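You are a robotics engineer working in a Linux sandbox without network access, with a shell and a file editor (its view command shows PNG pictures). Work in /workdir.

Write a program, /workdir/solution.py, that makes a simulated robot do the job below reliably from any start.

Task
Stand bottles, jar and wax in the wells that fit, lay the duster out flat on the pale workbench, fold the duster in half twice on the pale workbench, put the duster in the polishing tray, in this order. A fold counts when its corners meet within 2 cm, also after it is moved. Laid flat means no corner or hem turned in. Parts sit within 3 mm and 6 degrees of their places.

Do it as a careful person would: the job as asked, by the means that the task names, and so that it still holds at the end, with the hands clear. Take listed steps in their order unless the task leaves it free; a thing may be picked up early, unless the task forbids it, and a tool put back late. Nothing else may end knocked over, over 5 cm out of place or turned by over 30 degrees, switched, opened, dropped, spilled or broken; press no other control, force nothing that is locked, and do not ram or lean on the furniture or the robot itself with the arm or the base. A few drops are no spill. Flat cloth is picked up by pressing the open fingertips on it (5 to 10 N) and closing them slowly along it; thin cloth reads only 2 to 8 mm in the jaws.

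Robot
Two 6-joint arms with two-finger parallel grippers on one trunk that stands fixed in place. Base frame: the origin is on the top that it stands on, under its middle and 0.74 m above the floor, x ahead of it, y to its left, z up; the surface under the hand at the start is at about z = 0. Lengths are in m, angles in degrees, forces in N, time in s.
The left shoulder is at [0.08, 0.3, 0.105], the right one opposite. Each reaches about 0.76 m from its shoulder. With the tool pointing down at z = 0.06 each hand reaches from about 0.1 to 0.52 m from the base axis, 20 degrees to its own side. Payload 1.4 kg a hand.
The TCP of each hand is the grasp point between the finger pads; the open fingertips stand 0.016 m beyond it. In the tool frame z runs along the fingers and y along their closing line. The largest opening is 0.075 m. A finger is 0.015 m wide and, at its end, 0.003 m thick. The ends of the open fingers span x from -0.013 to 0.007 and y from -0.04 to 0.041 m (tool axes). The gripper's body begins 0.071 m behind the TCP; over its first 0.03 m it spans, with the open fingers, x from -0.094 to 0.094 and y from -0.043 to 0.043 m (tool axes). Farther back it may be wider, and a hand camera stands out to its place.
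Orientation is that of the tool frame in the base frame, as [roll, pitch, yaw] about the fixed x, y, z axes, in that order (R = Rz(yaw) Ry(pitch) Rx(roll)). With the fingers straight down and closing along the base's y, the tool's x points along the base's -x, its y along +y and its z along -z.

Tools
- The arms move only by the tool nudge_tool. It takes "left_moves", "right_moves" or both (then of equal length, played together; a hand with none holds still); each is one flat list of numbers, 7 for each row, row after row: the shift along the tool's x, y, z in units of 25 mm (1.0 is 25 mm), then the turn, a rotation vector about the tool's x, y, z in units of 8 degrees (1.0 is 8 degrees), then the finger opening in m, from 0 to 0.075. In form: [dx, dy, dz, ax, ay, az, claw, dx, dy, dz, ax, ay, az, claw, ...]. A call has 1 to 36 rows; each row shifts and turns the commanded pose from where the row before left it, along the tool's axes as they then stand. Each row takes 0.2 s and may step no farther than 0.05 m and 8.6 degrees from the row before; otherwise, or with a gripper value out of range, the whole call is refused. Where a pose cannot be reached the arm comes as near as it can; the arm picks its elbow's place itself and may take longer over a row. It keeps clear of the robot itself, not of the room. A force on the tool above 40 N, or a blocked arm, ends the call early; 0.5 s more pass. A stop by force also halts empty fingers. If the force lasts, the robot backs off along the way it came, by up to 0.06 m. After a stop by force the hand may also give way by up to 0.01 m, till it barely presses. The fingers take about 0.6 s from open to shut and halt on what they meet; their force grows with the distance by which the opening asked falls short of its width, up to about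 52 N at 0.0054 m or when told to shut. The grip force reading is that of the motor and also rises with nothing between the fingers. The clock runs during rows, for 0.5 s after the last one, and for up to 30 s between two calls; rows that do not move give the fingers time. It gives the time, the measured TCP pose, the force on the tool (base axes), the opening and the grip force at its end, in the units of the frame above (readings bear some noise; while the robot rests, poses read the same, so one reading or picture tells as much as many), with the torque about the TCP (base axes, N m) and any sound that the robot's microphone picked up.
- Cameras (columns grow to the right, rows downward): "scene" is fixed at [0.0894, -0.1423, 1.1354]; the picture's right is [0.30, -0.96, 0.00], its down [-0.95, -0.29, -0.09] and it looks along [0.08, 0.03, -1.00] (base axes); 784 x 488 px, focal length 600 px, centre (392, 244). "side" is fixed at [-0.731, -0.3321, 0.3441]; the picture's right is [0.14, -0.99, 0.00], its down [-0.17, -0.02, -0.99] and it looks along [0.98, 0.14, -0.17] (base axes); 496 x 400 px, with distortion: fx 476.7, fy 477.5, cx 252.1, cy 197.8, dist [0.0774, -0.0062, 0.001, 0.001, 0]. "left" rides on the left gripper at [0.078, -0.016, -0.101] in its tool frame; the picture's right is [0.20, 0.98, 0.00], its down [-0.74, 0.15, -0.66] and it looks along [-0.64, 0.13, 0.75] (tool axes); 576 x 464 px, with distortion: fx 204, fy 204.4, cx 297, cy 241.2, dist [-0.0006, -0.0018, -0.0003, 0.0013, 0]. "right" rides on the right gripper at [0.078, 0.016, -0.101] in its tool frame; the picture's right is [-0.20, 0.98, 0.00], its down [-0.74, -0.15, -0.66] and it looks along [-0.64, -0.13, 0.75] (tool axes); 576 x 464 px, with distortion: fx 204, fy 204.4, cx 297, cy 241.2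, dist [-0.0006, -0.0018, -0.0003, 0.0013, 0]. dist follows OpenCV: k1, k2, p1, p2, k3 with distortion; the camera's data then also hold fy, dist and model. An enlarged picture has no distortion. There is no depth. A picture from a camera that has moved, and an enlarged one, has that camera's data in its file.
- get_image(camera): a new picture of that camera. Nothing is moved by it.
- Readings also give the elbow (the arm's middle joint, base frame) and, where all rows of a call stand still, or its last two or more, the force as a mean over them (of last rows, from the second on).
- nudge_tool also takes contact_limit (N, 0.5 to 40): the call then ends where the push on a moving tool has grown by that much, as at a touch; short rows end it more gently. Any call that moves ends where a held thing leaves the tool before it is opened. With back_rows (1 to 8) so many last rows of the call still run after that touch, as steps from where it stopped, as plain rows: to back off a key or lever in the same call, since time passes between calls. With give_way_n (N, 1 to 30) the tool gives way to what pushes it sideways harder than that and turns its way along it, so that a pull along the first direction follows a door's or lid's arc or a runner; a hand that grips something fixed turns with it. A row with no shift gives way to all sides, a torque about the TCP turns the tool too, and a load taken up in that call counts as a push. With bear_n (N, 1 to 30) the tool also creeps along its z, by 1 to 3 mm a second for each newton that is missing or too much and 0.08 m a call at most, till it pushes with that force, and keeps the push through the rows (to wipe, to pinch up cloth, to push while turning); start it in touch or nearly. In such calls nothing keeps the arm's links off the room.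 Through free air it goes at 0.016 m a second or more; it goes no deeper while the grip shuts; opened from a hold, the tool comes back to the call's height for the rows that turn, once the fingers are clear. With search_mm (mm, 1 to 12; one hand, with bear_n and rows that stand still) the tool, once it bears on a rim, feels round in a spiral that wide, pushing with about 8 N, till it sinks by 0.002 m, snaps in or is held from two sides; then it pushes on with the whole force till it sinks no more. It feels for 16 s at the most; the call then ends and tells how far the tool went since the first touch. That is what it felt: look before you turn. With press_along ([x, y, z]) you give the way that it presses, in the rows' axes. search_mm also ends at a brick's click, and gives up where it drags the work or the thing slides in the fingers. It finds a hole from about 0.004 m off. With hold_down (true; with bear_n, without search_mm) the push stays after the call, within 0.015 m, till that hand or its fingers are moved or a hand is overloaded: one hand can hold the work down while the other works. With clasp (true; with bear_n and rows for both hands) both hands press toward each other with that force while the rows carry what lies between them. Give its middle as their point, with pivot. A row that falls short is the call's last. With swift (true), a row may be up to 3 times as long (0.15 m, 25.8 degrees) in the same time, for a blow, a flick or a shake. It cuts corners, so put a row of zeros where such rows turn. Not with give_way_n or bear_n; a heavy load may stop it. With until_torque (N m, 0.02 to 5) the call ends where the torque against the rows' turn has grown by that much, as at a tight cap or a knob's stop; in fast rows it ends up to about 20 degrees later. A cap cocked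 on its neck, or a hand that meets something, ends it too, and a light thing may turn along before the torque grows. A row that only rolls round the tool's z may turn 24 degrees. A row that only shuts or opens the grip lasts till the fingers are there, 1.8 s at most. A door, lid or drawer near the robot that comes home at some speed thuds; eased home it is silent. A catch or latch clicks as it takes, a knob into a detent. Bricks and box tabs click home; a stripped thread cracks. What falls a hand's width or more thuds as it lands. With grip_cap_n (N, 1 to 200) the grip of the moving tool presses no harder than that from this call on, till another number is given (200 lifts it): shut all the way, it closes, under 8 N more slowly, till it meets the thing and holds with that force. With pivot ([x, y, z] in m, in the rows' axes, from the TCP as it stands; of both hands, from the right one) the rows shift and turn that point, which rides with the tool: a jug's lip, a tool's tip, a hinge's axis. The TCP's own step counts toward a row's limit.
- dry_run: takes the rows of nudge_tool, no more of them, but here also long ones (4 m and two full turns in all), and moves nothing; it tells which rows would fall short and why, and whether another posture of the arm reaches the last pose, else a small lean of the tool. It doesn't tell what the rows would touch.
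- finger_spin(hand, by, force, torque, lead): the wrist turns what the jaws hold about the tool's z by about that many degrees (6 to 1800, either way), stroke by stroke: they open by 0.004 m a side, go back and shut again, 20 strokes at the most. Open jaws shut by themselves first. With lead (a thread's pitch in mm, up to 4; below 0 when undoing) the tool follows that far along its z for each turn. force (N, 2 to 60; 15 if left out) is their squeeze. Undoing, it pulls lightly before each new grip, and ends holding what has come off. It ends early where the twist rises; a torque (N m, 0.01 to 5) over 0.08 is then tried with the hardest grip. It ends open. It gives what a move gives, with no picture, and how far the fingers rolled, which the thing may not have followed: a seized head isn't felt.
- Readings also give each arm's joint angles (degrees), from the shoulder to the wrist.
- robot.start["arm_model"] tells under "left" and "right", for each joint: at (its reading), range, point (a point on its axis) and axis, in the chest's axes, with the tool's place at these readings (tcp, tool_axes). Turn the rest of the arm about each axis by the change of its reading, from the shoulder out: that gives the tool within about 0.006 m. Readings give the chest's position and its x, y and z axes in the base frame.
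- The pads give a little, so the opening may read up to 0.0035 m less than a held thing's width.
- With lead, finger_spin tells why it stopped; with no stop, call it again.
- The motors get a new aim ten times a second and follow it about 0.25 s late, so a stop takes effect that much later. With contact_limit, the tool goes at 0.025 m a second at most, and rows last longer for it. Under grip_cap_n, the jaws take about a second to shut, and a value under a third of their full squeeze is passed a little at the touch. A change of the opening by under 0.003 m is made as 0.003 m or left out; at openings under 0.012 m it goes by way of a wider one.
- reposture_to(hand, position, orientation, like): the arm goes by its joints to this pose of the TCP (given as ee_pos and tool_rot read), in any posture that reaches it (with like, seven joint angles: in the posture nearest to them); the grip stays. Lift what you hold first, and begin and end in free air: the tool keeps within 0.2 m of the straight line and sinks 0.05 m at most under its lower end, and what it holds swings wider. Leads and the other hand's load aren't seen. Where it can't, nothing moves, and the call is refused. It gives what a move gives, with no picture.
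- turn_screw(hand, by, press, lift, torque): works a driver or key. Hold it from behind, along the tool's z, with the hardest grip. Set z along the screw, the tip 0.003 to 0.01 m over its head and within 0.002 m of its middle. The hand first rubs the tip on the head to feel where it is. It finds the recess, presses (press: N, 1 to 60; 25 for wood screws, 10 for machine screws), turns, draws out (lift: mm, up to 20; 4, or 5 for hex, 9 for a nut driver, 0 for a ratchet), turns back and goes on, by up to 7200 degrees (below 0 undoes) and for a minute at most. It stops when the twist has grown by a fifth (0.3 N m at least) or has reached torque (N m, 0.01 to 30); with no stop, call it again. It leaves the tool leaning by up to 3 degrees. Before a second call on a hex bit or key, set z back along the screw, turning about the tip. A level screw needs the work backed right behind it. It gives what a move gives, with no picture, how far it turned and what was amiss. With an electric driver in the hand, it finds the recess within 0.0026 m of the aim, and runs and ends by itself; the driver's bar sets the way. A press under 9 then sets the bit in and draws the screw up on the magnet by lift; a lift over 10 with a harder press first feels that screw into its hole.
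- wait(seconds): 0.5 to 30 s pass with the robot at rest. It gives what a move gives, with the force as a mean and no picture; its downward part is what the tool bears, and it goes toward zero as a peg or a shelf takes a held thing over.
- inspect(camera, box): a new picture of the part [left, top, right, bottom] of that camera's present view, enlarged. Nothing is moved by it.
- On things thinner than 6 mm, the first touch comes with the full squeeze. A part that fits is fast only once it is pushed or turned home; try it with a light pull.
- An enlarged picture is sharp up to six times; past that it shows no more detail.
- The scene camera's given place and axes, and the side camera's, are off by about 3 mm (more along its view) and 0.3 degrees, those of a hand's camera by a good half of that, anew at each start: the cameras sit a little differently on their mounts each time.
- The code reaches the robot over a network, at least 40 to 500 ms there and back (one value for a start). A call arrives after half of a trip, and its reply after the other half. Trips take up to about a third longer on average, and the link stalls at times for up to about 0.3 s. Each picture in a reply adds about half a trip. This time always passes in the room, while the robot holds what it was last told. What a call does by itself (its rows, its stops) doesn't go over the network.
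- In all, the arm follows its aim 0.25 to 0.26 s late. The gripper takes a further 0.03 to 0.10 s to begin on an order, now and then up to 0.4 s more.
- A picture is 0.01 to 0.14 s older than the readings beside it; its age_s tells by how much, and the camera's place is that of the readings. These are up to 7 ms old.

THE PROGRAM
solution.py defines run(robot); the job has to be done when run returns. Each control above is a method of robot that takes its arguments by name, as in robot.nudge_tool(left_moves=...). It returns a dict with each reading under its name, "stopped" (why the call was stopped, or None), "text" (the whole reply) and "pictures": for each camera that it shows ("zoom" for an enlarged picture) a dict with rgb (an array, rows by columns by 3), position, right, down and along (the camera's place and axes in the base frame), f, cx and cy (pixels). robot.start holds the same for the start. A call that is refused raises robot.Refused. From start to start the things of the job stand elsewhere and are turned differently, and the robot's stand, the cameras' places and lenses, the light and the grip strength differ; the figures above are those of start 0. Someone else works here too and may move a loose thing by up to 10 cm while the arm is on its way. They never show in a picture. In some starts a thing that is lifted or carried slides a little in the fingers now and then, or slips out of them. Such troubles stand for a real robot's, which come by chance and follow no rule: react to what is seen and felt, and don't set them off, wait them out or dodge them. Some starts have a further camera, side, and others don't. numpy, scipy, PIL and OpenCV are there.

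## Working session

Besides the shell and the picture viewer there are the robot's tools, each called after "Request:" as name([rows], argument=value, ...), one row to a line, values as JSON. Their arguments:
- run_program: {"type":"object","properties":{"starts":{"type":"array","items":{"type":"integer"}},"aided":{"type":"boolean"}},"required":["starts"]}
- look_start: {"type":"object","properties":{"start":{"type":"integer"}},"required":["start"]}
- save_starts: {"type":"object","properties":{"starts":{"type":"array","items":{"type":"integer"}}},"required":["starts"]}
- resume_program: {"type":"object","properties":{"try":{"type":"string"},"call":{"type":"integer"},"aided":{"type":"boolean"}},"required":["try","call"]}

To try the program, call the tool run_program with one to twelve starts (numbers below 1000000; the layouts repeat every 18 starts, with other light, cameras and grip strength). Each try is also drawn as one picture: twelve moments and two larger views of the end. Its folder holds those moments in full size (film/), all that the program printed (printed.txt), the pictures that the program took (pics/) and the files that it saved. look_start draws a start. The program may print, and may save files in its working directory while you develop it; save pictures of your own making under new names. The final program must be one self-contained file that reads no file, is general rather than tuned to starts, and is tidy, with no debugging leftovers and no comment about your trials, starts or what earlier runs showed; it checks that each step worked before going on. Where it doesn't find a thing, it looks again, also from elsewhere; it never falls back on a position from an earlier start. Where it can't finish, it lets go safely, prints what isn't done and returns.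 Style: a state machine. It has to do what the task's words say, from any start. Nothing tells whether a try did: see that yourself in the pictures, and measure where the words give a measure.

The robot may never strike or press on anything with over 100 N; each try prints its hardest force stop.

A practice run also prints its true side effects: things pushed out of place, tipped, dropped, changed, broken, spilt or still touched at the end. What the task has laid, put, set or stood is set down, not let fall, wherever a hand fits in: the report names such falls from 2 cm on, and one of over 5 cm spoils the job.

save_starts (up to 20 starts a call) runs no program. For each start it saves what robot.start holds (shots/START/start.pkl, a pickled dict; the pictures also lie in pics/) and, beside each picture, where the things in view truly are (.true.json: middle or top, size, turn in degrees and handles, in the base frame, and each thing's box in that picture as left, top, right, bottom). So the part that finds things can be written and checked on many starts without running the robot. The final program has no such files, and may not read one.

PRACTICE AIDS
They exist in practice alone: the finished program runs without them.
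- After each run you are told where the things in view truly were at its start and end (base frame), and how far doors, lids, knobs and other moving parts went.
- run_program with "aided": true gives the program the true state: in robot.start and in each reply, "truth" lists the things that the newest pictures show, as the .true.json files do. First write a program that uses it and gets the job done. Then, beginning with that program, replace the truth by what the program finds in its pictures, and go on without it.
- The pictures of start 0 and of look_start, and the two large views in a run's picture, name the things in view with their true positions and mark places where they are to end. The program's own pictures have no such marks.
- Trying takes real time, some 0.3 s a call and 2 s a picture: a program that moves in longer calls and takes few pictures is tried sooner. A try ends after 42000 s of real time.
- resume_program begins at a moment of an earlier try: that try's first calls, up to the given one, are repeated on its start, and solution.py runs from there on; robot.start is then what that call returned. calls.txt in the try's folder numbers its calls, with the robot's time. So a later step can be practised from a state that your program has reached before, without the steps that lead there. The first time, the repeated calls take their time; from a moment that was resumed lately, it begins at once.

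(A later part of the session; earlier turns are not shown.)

View /workdir/view/m.png

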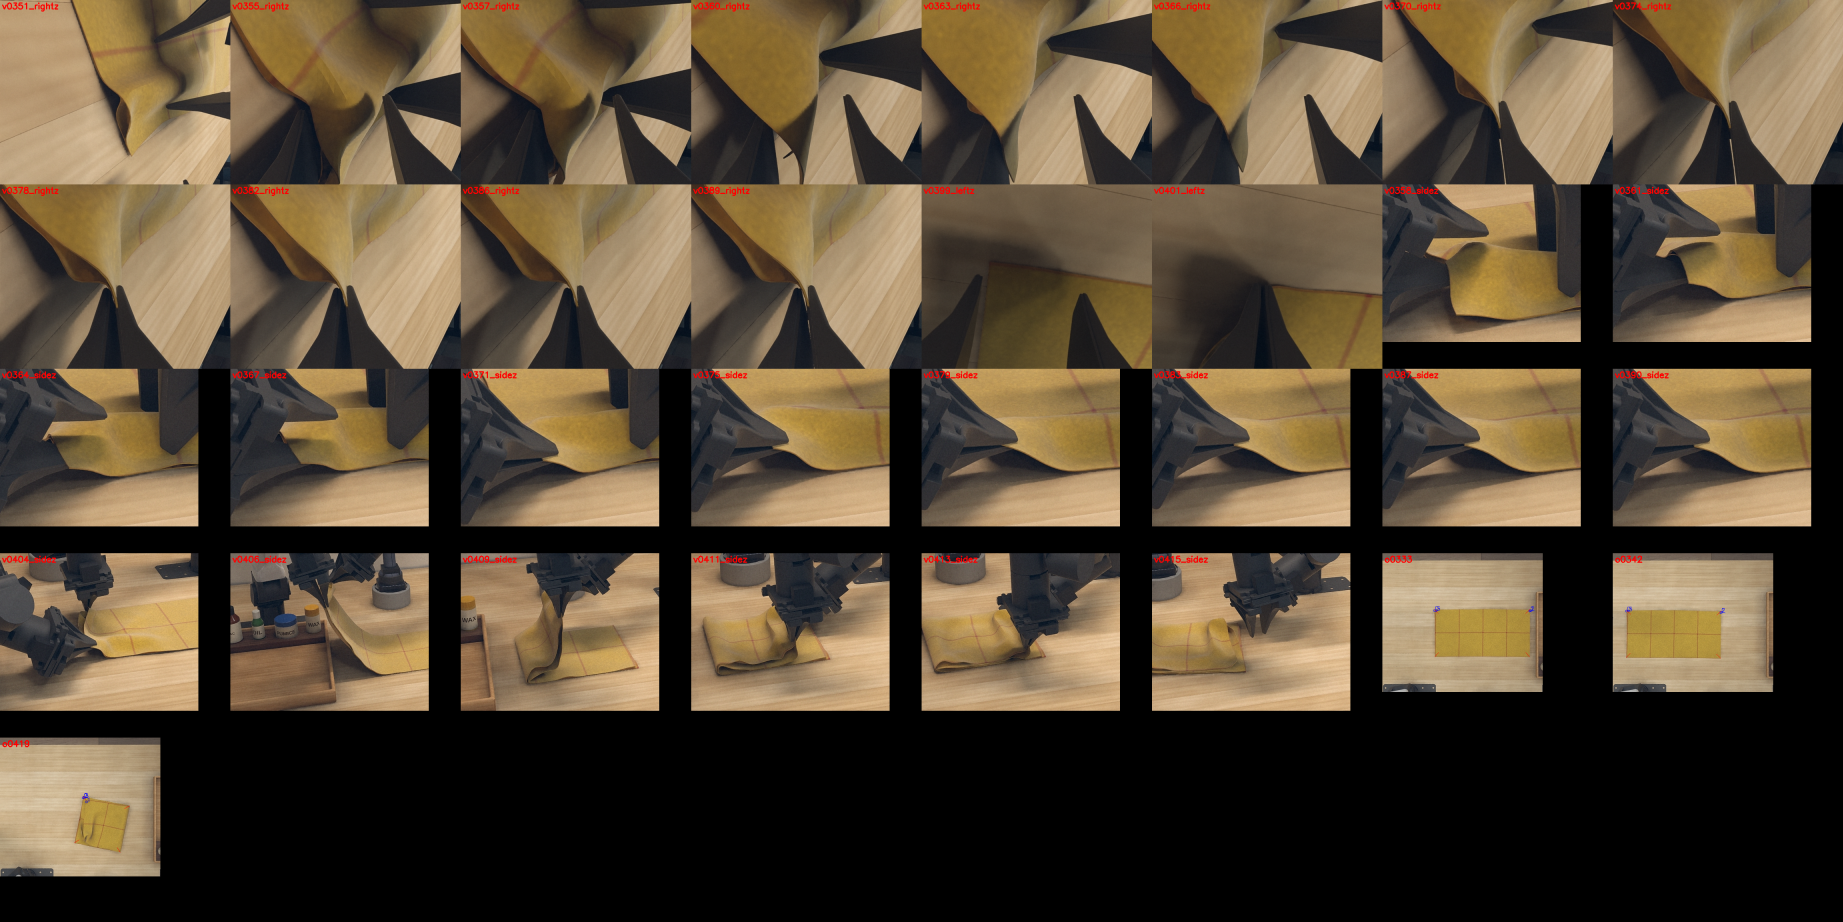

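```bash
cd /workdir; wc -l parts/*.py; cat solution.py
```

```text
   162 parts/10_base.py
   275 parts/20_arm.py
   322 parts/30_tray.py
   246 parts/40_room.py
   123 parts/50_slide.py
   176 parts/55_wells.py
   191 parts/60_cloth.py
   187 parts/70_hands.py
   174 parts/80_spread.py
   326 parts/85_fold.py
   162 parts/90_job.py
  2344 total
import sys; sys.path.insert(0,'/workdir/dev')
import f2,os
from f9 import *
def run(robot):
    job=f2.start(robot,'085_start9',330); job.folder.__init__(job.hands); F=job.folder; Folder.scoop=scoop
    wrap_fn(Hands,'stroke',before=lambda H,P,w,f:eye(F,F.near,'hem0') if P[0].step else 0,after=lambda r,H,P,w,f:eye(F,F.near,'hem1') if P[0].step else 0)
    if DRY:
        G.rec.r.pic=carried(G.rec.r.pic,np.eye(3),vec(-0.005,0.153,0)); End.tunnel=lambda e,cam:(e.outer-0.05*e.along,e.outer,0.012); core.hand_picture=lambda rig,arm: G.rec.r.pic
        return F.fold_strip(job.look())
    go(job,'fold_again',stop='bring_tray',fold_again=2,park_tray=0,spread_duster=0); job.look()
```

```bash
cd /workdir; cat parts/85_fold.py
```

```text
# ------------------------------------------- folding the duster and putting it away

HALF, HEM_DEPTH, HEM_STEP, TWO_LAYERS = SIDE / 2, 0.032, 0.002, 0.0015
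STRIP_X, STRIP_END, FOLD_EDGE_Y = 0.215, 0.37, 0.01
SCOOP_TILT, SCOOP_WIDTH, SCOOP_DEPTH, HEM_INSET = 60, 0.032, 0.021, 0.013
RIDGE_DEPTH, RIDGE_LEAN, SCOOP_INSET = 0.074, 40, 0.01
ROLLING, STEADY, FREE, FIXED = (3, 4, 14), (2, 6, 4), (10, 10, 10), (0.01, 0.01, 0.01)


def is_flat(outline):
    return outline.share > 0.92 and Sheet(outline).fits(SIDE, SIDE, 0.012, 0.012, 0.009)


def is_strip(outline):
    return Sheet(outline).fits(SIDE, HALF, 0.012, 0.009, 0.01)


def is_packet(outline):
    return Sheet(outline).fits(HALF, HALF, 0.016, 0.012, 0.012)


class End:
    """The side of the folded duster that lies toward the tray: its corners, and the ways along it and into the cloth."""

    def __init__(self, outline, side):
        corners = Sheet(outline).corners
        self.inner, self.outer = sorted(corners[np.argsort(side * corners[:, 1])[:2]], key=lambda corner: corner[0])
        self.outline, self.along = outline, unit(self.outer - self.inner)
        self.yaw = heading(self.along)
        self.inward = side * toward(self.yaw + 90)

    def tunnel(self, cam):
        """What a hand picture shows of a tunnel near the outer corner: the place of its mouth, that corner, and its height."""
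        insets, heights = np.arange(-0.012, 0.1, 0.0005), np.arange(-0.018, 0.034, 0.0005)
        feet = self.outer - insets[:, None] * self.along
        wall = np.dstack(np.broadcast_arrays(feet[:, :1], feet[:, 1:], heights))
        yellow = tints(sample(cam["rgb"], project(cam, wall)), 0.8)[2]
        wood, weave = np.median(yellow[:, :8]), np.median(yellow[insets > 0.06, -30:])
        cloth = (yellow - np.minimum.accumulate(yellow, 1) > (weave - wood) / 2) & (yellow > wood - 0.03)
        span = np.flatnonzero(cloth[:, heights < 0.02].any(1))
        if len(span) < 100:
            return self.outer, self.outer, 0.0
        edge = ndimage.uniform_filter1d(ndimage.median_filter(heights[cloth[span].argmax(1)], 7), 11)
        sides = np.array([np.minimum.accumulate(edge), np.minimum.accumulate(edge[::-1])[::-1]])
        clear = edge - sides.max(0)
        k = int(np.median(np.flatnonzero(clear >= 0.6 * clear.max())))
        level, places = sides[:, k].mean(), feet[span[[k, 0]]]
        return *(places + (level - 0.001) * (places - cam["position"][:2]) / (cam["position"][2] - level)), clear.max()


class Wish:
    """Where a hand's fingertips are to be, and the tool axes liked there.

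    Give tells how readily the hand turns away from these: about the vertical, the closing line and the tool's x.
    """

    def __init__(self, arm, place, R, width=0.0, give=ROLLING):
        self.arm, self.place, self.R, self.width, self.give = arm, place, R, width, np.array(give, float)

    def pitched(self, angle):
        """The turns that swing the fingertips outward by about that angle."""
        turn = self.R.T @ vec(toward(self.arm.bearing(self.place) - 90), 0) * angle
        return vec(0, turn[1], turn[0]) / self.give * (self.give > 1)

    def pose(self, turns):
        a, b, c = turns * self.give
        R = rot_z(a) @ self.R @ rot_y(b) @ rot_x(c)
        return self.place - R @ FINGERTIP, R


def grant(room, stations):
    """For each station's wishes, the nearest poses that the arms can take side by side."""
    def lacks(wishes, turns):
        parts, balls = [], []
        for wish, own in zip(wishes, turns.reshape(-1, 3)):
            q = wish.arm.joints_for(*wish.pose(own))
            gap = room.clearance(wish.arm, q, wish.width, touching=True, others=False)
            parts += [6 - np.minimum(q - JOINT_LOW, JOINT_HIGH - q), 7 - 1000 * gap]
            balls.append(wish.arm.spheres(q, wish.width))
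        return np.maximum(vec(*parts, 32 - 1000 * ball_gap(*balls) if len(balls) == 2 else 0), 0)

    def best(wishes, firsts):
        fits = [least_squares(lambda x: vec(x - 5, 3 * lacks(wishes, x - 5)), first + 5, max_nfev=60, xtol=1e-4, ftol=1e-3)
                for first in firsts]
        return min(fits, key=lambda fit: fit.cost).x - 5

    course, turns, random = [], None, np.random.default_rng(0)
    for wishes in stations:
        if turns is not None:
            turns = best(wishes, [turns])
        if turns is None or lacks(wishes, turns).max() > 1:
            turns = best(wishes, [vec(*(wish.pitched(angle) for wish in wishes)) + random.normal(0, 1, 3 * len(wishes))
                                  for angle in range(0, 81, 8)])
        if lacks(wishes, turns).max() > 3:
            raise Setback(f"the hands cannot get to {np.round(wishes[0].place, 2)}")
        course.append([wish.pose(own) for wish, own in zip(wishes, turns.reshape(-1, 3))])
    return course


class Folder:
    """Folds the duster by lifting it along the line of the fold and laying it down, and draws it into the tray."""

    def __init__(self, hands):
        self.hands, self.room, self.rig = hands, hands.room, hands.rig
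        self.side = self.room.open_side
        self.near, self.far = self.rig.arms[::self.side]
        self.ridges = itertools.cycle(((0.014, 0.053), (0.016, 0.05), (0.012, 0.05)))

    def fold_sheet(self, outline):
        """The first fold: it leaves a strip that lies across the robot's front with its open edge away."""
        hands, arms = self.hands, self.rig.arms
        right, left = Sheet(outline).ends(vec(0, 1))
        along = unit(left - right)
        spots = outline.on_check_line(left - 0.015 * along, -along), outline.on_check_line(right + 0.015 * along, along)
        turn, span = heading(spots[0] - spots[1]) - 90, dist(*spots) + 0.004
        pinches = hands.together(*(hands.pinches(arm, spot, turn - 90 * arm.side, PINCH) for arm, spot in zip(arms, spots)))
        if pinches is None:
            raise Setback("the middles of the duster's sides are out of reach")
        hands.take(pinches)
        hands.carry(arms, [bar(np.mean(spots, 0), 0.19, span, (-90, 90), turn)], 0.02)
        stations = (0.29, 0.19), (0.3, 0.16), (0.12, 0.07), (0.05, 0.025), (0, 0.008)
        hands.carry(arms, [bar(vec(STRIP_X + x, 0.025 * self.side), z, span, (-90, 90)) for x, z in stations])
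        hands.let_go(arms, 0.02)

    def come_over(self, pinch, height):
        """Bring a hand over its spot, from the side if the other already holds the cloth and has to tilt away."""
        arm, other = pinch.arm, self.rig.other(pinch.arm)
        approach, neighbour = [(0, 0.065)], []
        if other.holding:
            place = vec(other.tip()[:2], 0.02)
            aside = grant(self.room, [[Wish(other, place, other.aimed()[1]),
                                       Wish(arm, vec(pinch.spot, 0.012), pinch.R, pinch.width, FIXED)]])[0][0]
            other.follow([aside], step=0.015)
            other.settle(*aside)
            approach, neighbour = [(0, 0.05), (0.03, 0.07), (0.08, 0.09)], [Wish(other, place, aside[1], give=FIXED)]
        wishes = [Wish(arm, vec(pinch.spot + [0, arm.side * y], z), pinch.R, pinch.width, FREE) for y, z in approach]
        first, *rest = [poses[0] for poses in grant(self.room, [[wish, *neighbour] for wish in wishes])[::-1]]
        self.room.travel(arm, arm.joints_for(*first), pinch.width)
        if arm.follow([*rest, pinch.pose(height)], step=0.015):
            raise Setback("the fingers met something on their way down")
        arm.settle(*pinch.pose(height))

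    def hem_pinch(self, arm, end, place):
        """The upright pinch that has one finger on the bench and one on the cloth, and gathers the edge toward that."""
        width = HEM_DEPTH + 0.009
        spot = end.outline.edge_from(place, end.inward) + (HEM_DEPTH - width / 2) * end.inward
        for lean in sorted(range(-12, 13, 3), key=abs):
            pinch = Pinch(arm, spot, end.yaw, lean, width, end.inward * width / 2, HEM_STEP)
            if slack(arm.joints_for(*pinch.pose(0.022))) > 3:
                return pinch
        raise Setback(f"the {arm.name} hand cannot stand upright on the duster")

    def grip_hem(self, pinch):
        self.come_over(pinch, 0.02)
        pinch.arm.follow([pinch.pose(0.009)], step=0.008)
        self.hands.stroke([pinch], closing(pinch.width, pace=0.0031, dwell=2), 8)
        self.hands.clamp([pinch], 0.014)

    def raise_ridge(self, end):
        """Stroke the open edge inward so that both layers stand up in a ridge, and hold that, leaning away from the end.

        Gives the hand's pinches, from upright to leaning, and the share by which they are closed.
        """
        inset, width = next(self.ridges)
        spot = end.outline.edge_from(end.outer + RIDGE_DEPTH * end.inward, -end.along) - (inset + OPEN / 2) * end.along
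        pinches = [Pinch(self.near, spot, end.yaw - 90 * self.side, lean, OPEN, -OPEN / 2 * end.along) for lean in range(0, RIDGE_LEAN + 1, 5)]
        self.hands.come_down(pinches[:1])
        self.hands.stroke(pinches[:1], closing(OPEN, width, 0.0033, 2), 8)
        self.lean_over(pinches, 1 - width / OPEN)
        return pinches, 1 - width / OPEN

    def lean_over(self, pinches, closed):
        """Keep bearing on the cloth while the hand rocks through these pinches."""
        arm = pinches[0].arm
        p, R = arm.aimed()
        heights = (p + R @ FINGERTIP)[2] + 0.004 * (np.sin(np.radians([pinch.lean for pinch in pinches])) - np.sin(np.radians(pinches[0].lean)))
        path = [arm.joints_for(*pinch.pose(z, closed)) for pinch, z in zip(pinches, heights)]
        arm.play(path + path[-1:] * 2, bear_n=6, press_along=downward(pinches), hold_down=True)
        arm.holding = True

    def smooth_ridge(self, pinches, closed):
        """Stroke the ridge flat again."""
        pinch = pinches[0]
        self.lean_over(pinches[::-1], closed)
        self.hands.stroke([pinch], list(np.arange(pinch.arm.width, pinch.width, 0.004)) + [pinch.width] * 2, 6)
        self.hands.let_go([pinch.arm], pinch.width)

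    def spatula(self, end, place, depth, z, width=SCOOP_WIDTH):
        """The tilted pose whose lower fingertip lies at a height, so deep in the strip from a place on its end."""
        R = upright(end.yaw) @ rot_x(-SCOOP_TILT * self.side)
        return vec(place + depth * end.inward, z) + np.sign(R[2, 1]) * R[:, 1] * width / 2 - R @ FINGERTIP, R

    def find_mouth(self, end):
        arm = self.far
        self.room.travel(arm, arm.joints_for(*self.spatula(end, end.outer + 0.01 * end.along, -0.035, 0.035)), SCOOP_WIDTH)
        return end.tunnel(hand_close_up(self.rig, arm, [vec(end.outer - inset * end.along, z) for inset in (-0.012, 0.1) for z in (-0.018, 0.034)]))

    def scoop(self, end):
        """Slip a finger under a ridge, slide it out to the open corner, and take both layers there."""
        arm, (pinches, closed) = self.far, self.raise_ridge(end)
        mouth, corner, height = self.find_mouth(end)
        pose = functools.partial(self.spatula, end, mouth)
        if height < 0.006:
            arm.follow([self.spatula(end, end.outer, -0.12, 0.06)])
            self.smooth_ridge(pinches, closed)
            raise Setback("the corner's two layers did not stand up")
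        arm.follow([pose(-0.02, 0.012), pose(-0.014, 0.003)], step=0.012)
        arm.settle(*pose(-0.014, 0.003))
        arm.follow([pose(SCOOP_DEPTH, 0.003)], step=0.006)
        self.mark("in")
        pose = functools.partial(self.spatula, end, corner - (SCOOP_INSET - 0.003) * end.along)
        arm.follow([self.spatula(end, mouth, SCOOP_DEPTH, 0.009), pose(SCOOP_DEPTH, 0.009)], step=0.005)
        self.mark("in")
        widths = vec(np.arange(SCOOP_WIDTH - 0.005, 0.0125, -0.005), 0, 0, 0)
        arm.play([arm.joints_for(*pose(SCOOP_DEPTH, 0.009 + 0.15 * (SCOOP_WIDTH - w), w)) for w in widths], widths)
        arm.hold(rows=2, grip_cap_n=40)
        self.near.follow([pinches[-1].pose(z, closed) for z in (0.03, 0.08)], step=0.015)
        self.near.holding = False
        arm.follow([pose(SCOOP_DEPTH, 0.03, 0)], step=0.01, grip_cap_n=200)
        self.mark("shut")
        arm.holding = arm.reading("width") > TWO_LAYERS
        if not arm.holding:
            arm.follow([pose(SCOOP_DEPTH, 0.008, 0)])
            arm.follow([pose(-0.02, 0.008, 0.02)], step=0.008, width=0.02)
            raise Setback("the fingers did not get both layers")

    def mark(self, tag):
        pass

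    def abreast(self, x, span, stations):
        """The poses of both hands, one behind the other along x, for stations (y, z, opening)."""
        return grant(self.room, [[Wish(arm, vec(x + arm.side * self.side * span / 2, self.side * y, z), upright(0), width)
                                  for arm in self.rig.arms] for y, z, width in stations])

    def release(self, course, width):
        """Open the fingers while moving on, so that the held edge drops ahead."""
        arms = self.rig.arms
        paths = lines(arms, course, 0.006, 7.5)
        self.rig.play(arms, paths, np.minimum(0.013 + 0.01 * np.arange(len(paths[0])), width))
        for arm in arms:
            arm.holding = False

    def holding_end(self, grips, stations):
        """The poses of both hands for stations of the held end of the strip.

        A grip is how far from the open corner a hand holds the cloth, along the end and into the strip. A station
        is the place of that corner, the end's heading, the slope down which the cloth runs, the opening, and the hands' rolls.
        """
        def wish(arm, corner, yaw, slope, width, rolls):
            inset, depth = grips[arm]
            run = vec(np.cos(np.radians(slope)) * self.side * toward(yaw + 90), -np.sin(np.radians(slope)))
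            return Wish(arm, corner - vec(inset * toward(yaw), 0) + depth * run, upright(yaw) @ rot_x(self.side * rolls[arm is self.far]),
                        width, STEADY if arm is self.far else ROLLING)

        return grant(self.room, [[wish(arm, *station) for arm in self.rig.arms] for station in stations])

    def trailing_corner(self, expected):
        """The open corner of the strip's end that still lies on the bench, and the heading of that end."""
        low, high = expected - [0.1, 0.13], expected + [0.07, 0.13]
        views = (lambda: self.rig.close_up("scene", self.rig.scene, patch(low, high)), lambda: hand_picture(self.rig, self.far))
        for view in views:
            outline = outline_in(self.room, view(), low, high)
            for tip in outline.tips() if outline else ():
                if dist(tip.place, expected) < 0.05 and abs(wrap(tip.inward + 135 * self.side)) < 25:
                    flanks = [outline.rim[(tip.index + way * np.arange(5, 55)) % len(outline.rim)] for way in (1, -1)]
                    edge = min(flanks, key=lambda flank: flank[:, 0].std())
                    return tip.place, wrap(heading(np.linalg.svd(edge - edge.mean(0))[2][1]), 180)
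        return expected, 0.0

    def fold_strip(self, outline):
        """The second fold: draw one end of the strip up toward the tray, and lay it back on the other end."""
        hands, arms, side = self.hands, self.rig.arms, self.side
        end = End(outline, side)
        hem = self.hem_pinch(self.near, end, end.inner + HEM_INSET * end.along)
        self.scoop(end)
        grips = {self.far: (SCOOP_INSET, SCOOP_DEPTH + 0.003), self.near: ((end.outer - hem.end) @ end.along + 0.002, HEM_DEPTH)}
        (x, y), top = end.outer, -0.19 * side
        lift = self.holding_end(grips, [(vec(x, y + (top - y) * share, z), end.yaw * (1 - share), slope, 0, rolls) for share, z, slope, rolls in (
            (0.02, 0.04, 15, (0, -55)), (0.2, 0.08, 30, (10, -45)), (0.5, 0.13, 40, (20, -35)), (0.8, 0.165, 50, (30, -20)), (1, 0.18, 55, (40, -10)))])
        self.grip_hem(hem)
        hands.run(arms, lines(arms, lift + lift[-1:] * 2, 0.015, 7.5))
        self.mark("raised")
        corner, yaw = self.trailing_corner(vec(x, top + 0.26 * side))
        ahead = side * toward(yaw + 90)
        lay = [(0.004 - z, z, 90, 0) for z in (0.176, 0.135, 0.095, 0.058)] + [(-0.008, 0.027, 150, 0), (0, 0.012, 180, 0)]
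        leave = [(0.011, 0.012, 180, 0.019), (0.045, 0.01, 180, 0.019), (0.06, 0.055, 180, 0.019)]
        course = self.holding_end(grips, [(vec(corner + run * ahead, z), yaw, slope, width, (45, 0)) for run, z, slope, width in lay + leave])
        hands.run(arms, lines(arms, course[:2], 0.012, 7.5))
        self.mark("arc")
        hands.run(arms, lines(arms, course[2:4], 0.012, 7.5))
        self.mark("low")
        hands.run(arms, lines(arms, course[4:-3], 0.01, 7.5))
        self.release(course[-3:], 0.019)

    def loading_place(self, sheet):
        """Where the tray stands to take the packet, and the x of the middle of its free floor there."""
        yaw = self.room.tray.yaw + wrap(90 - self.room.tray.yaw, 180)
        offset = (rot_z(yaw)[:2, :2] @ FREE_FLOOR)[0]
        return vec(0.3 - 0.6 * offset, sheet.ends(vec(0, self.side))[0][1] - 0.155 * self.side, yaw), 0.3 + 0.4 * offset

    def misplacement(self, sheet):
        """The way from where the packet lies to where both hands best reach its fold and the tray can come alongside."""
        return vec(self.loading_place(sheet)[1] - sheet.middle[0], self.side * FOLD_EDGE_Y - sheet.ends(vec(0, self.side))[0][1])

    def push(self, spot, yaw, way):
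        """Slide the folded duster under the fingertips of one hand."""
        pinch = next(self.hands.pinches(self.near, spot, yaw, OPEN, way), None)
        if pinch is None:
            raise Setback("the folded duster is out of reach")
        self.hands.push([pinch])

    def draw_into_tray(self, outline):
        """Take the packet by its fold, draw it over the rim, and lay it on the tray's floor."""
        fold = End(outline, self.side)
        pinches = [self.hem_pinch(self.near, fold, fold.outer - 0.021 * fold.along),
                   self.hem_pinch(self.far, fold, fold.inner + 0.021 * fold.along)]
        (x, y), span = (pinches[0].end + pinches[1].end) / 2 * [1, self.side], dist(pinches[0].end, pinches[1].end) + 0.002
        goal_x, end = self.room.tray.to_base(vec(FREE_FLOOR, 0))[:2] * [1, self.side] - [0, 0.068]
        lift = self.abreast(x, span, [(y + 0.003, 0.03, 0), (y + 0.01, 0.06, 0)])
        draw = [(stop, 0.065, 0) for stop in np.linspace(y - 0.03, end + 0.03, 5)] + [(end + 0.008, 0.04, 0), (end, 0.024, 0)]
        course = self.abreast(goal_x, span, draw + [(end - 0.01, 0.034, 0.026), (end - 0.02, 0.05, 0.026), (end - 0.02, 0.09, 0.026)])
        for pinch in pinches:
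            self.grip_hem(pinch)
        self.hands.run(self.rig.arms, lines(self.rig.arms, lift + course[:-3], 0.015, 7.5))
        self.release(course[-3:], 0.026)
```

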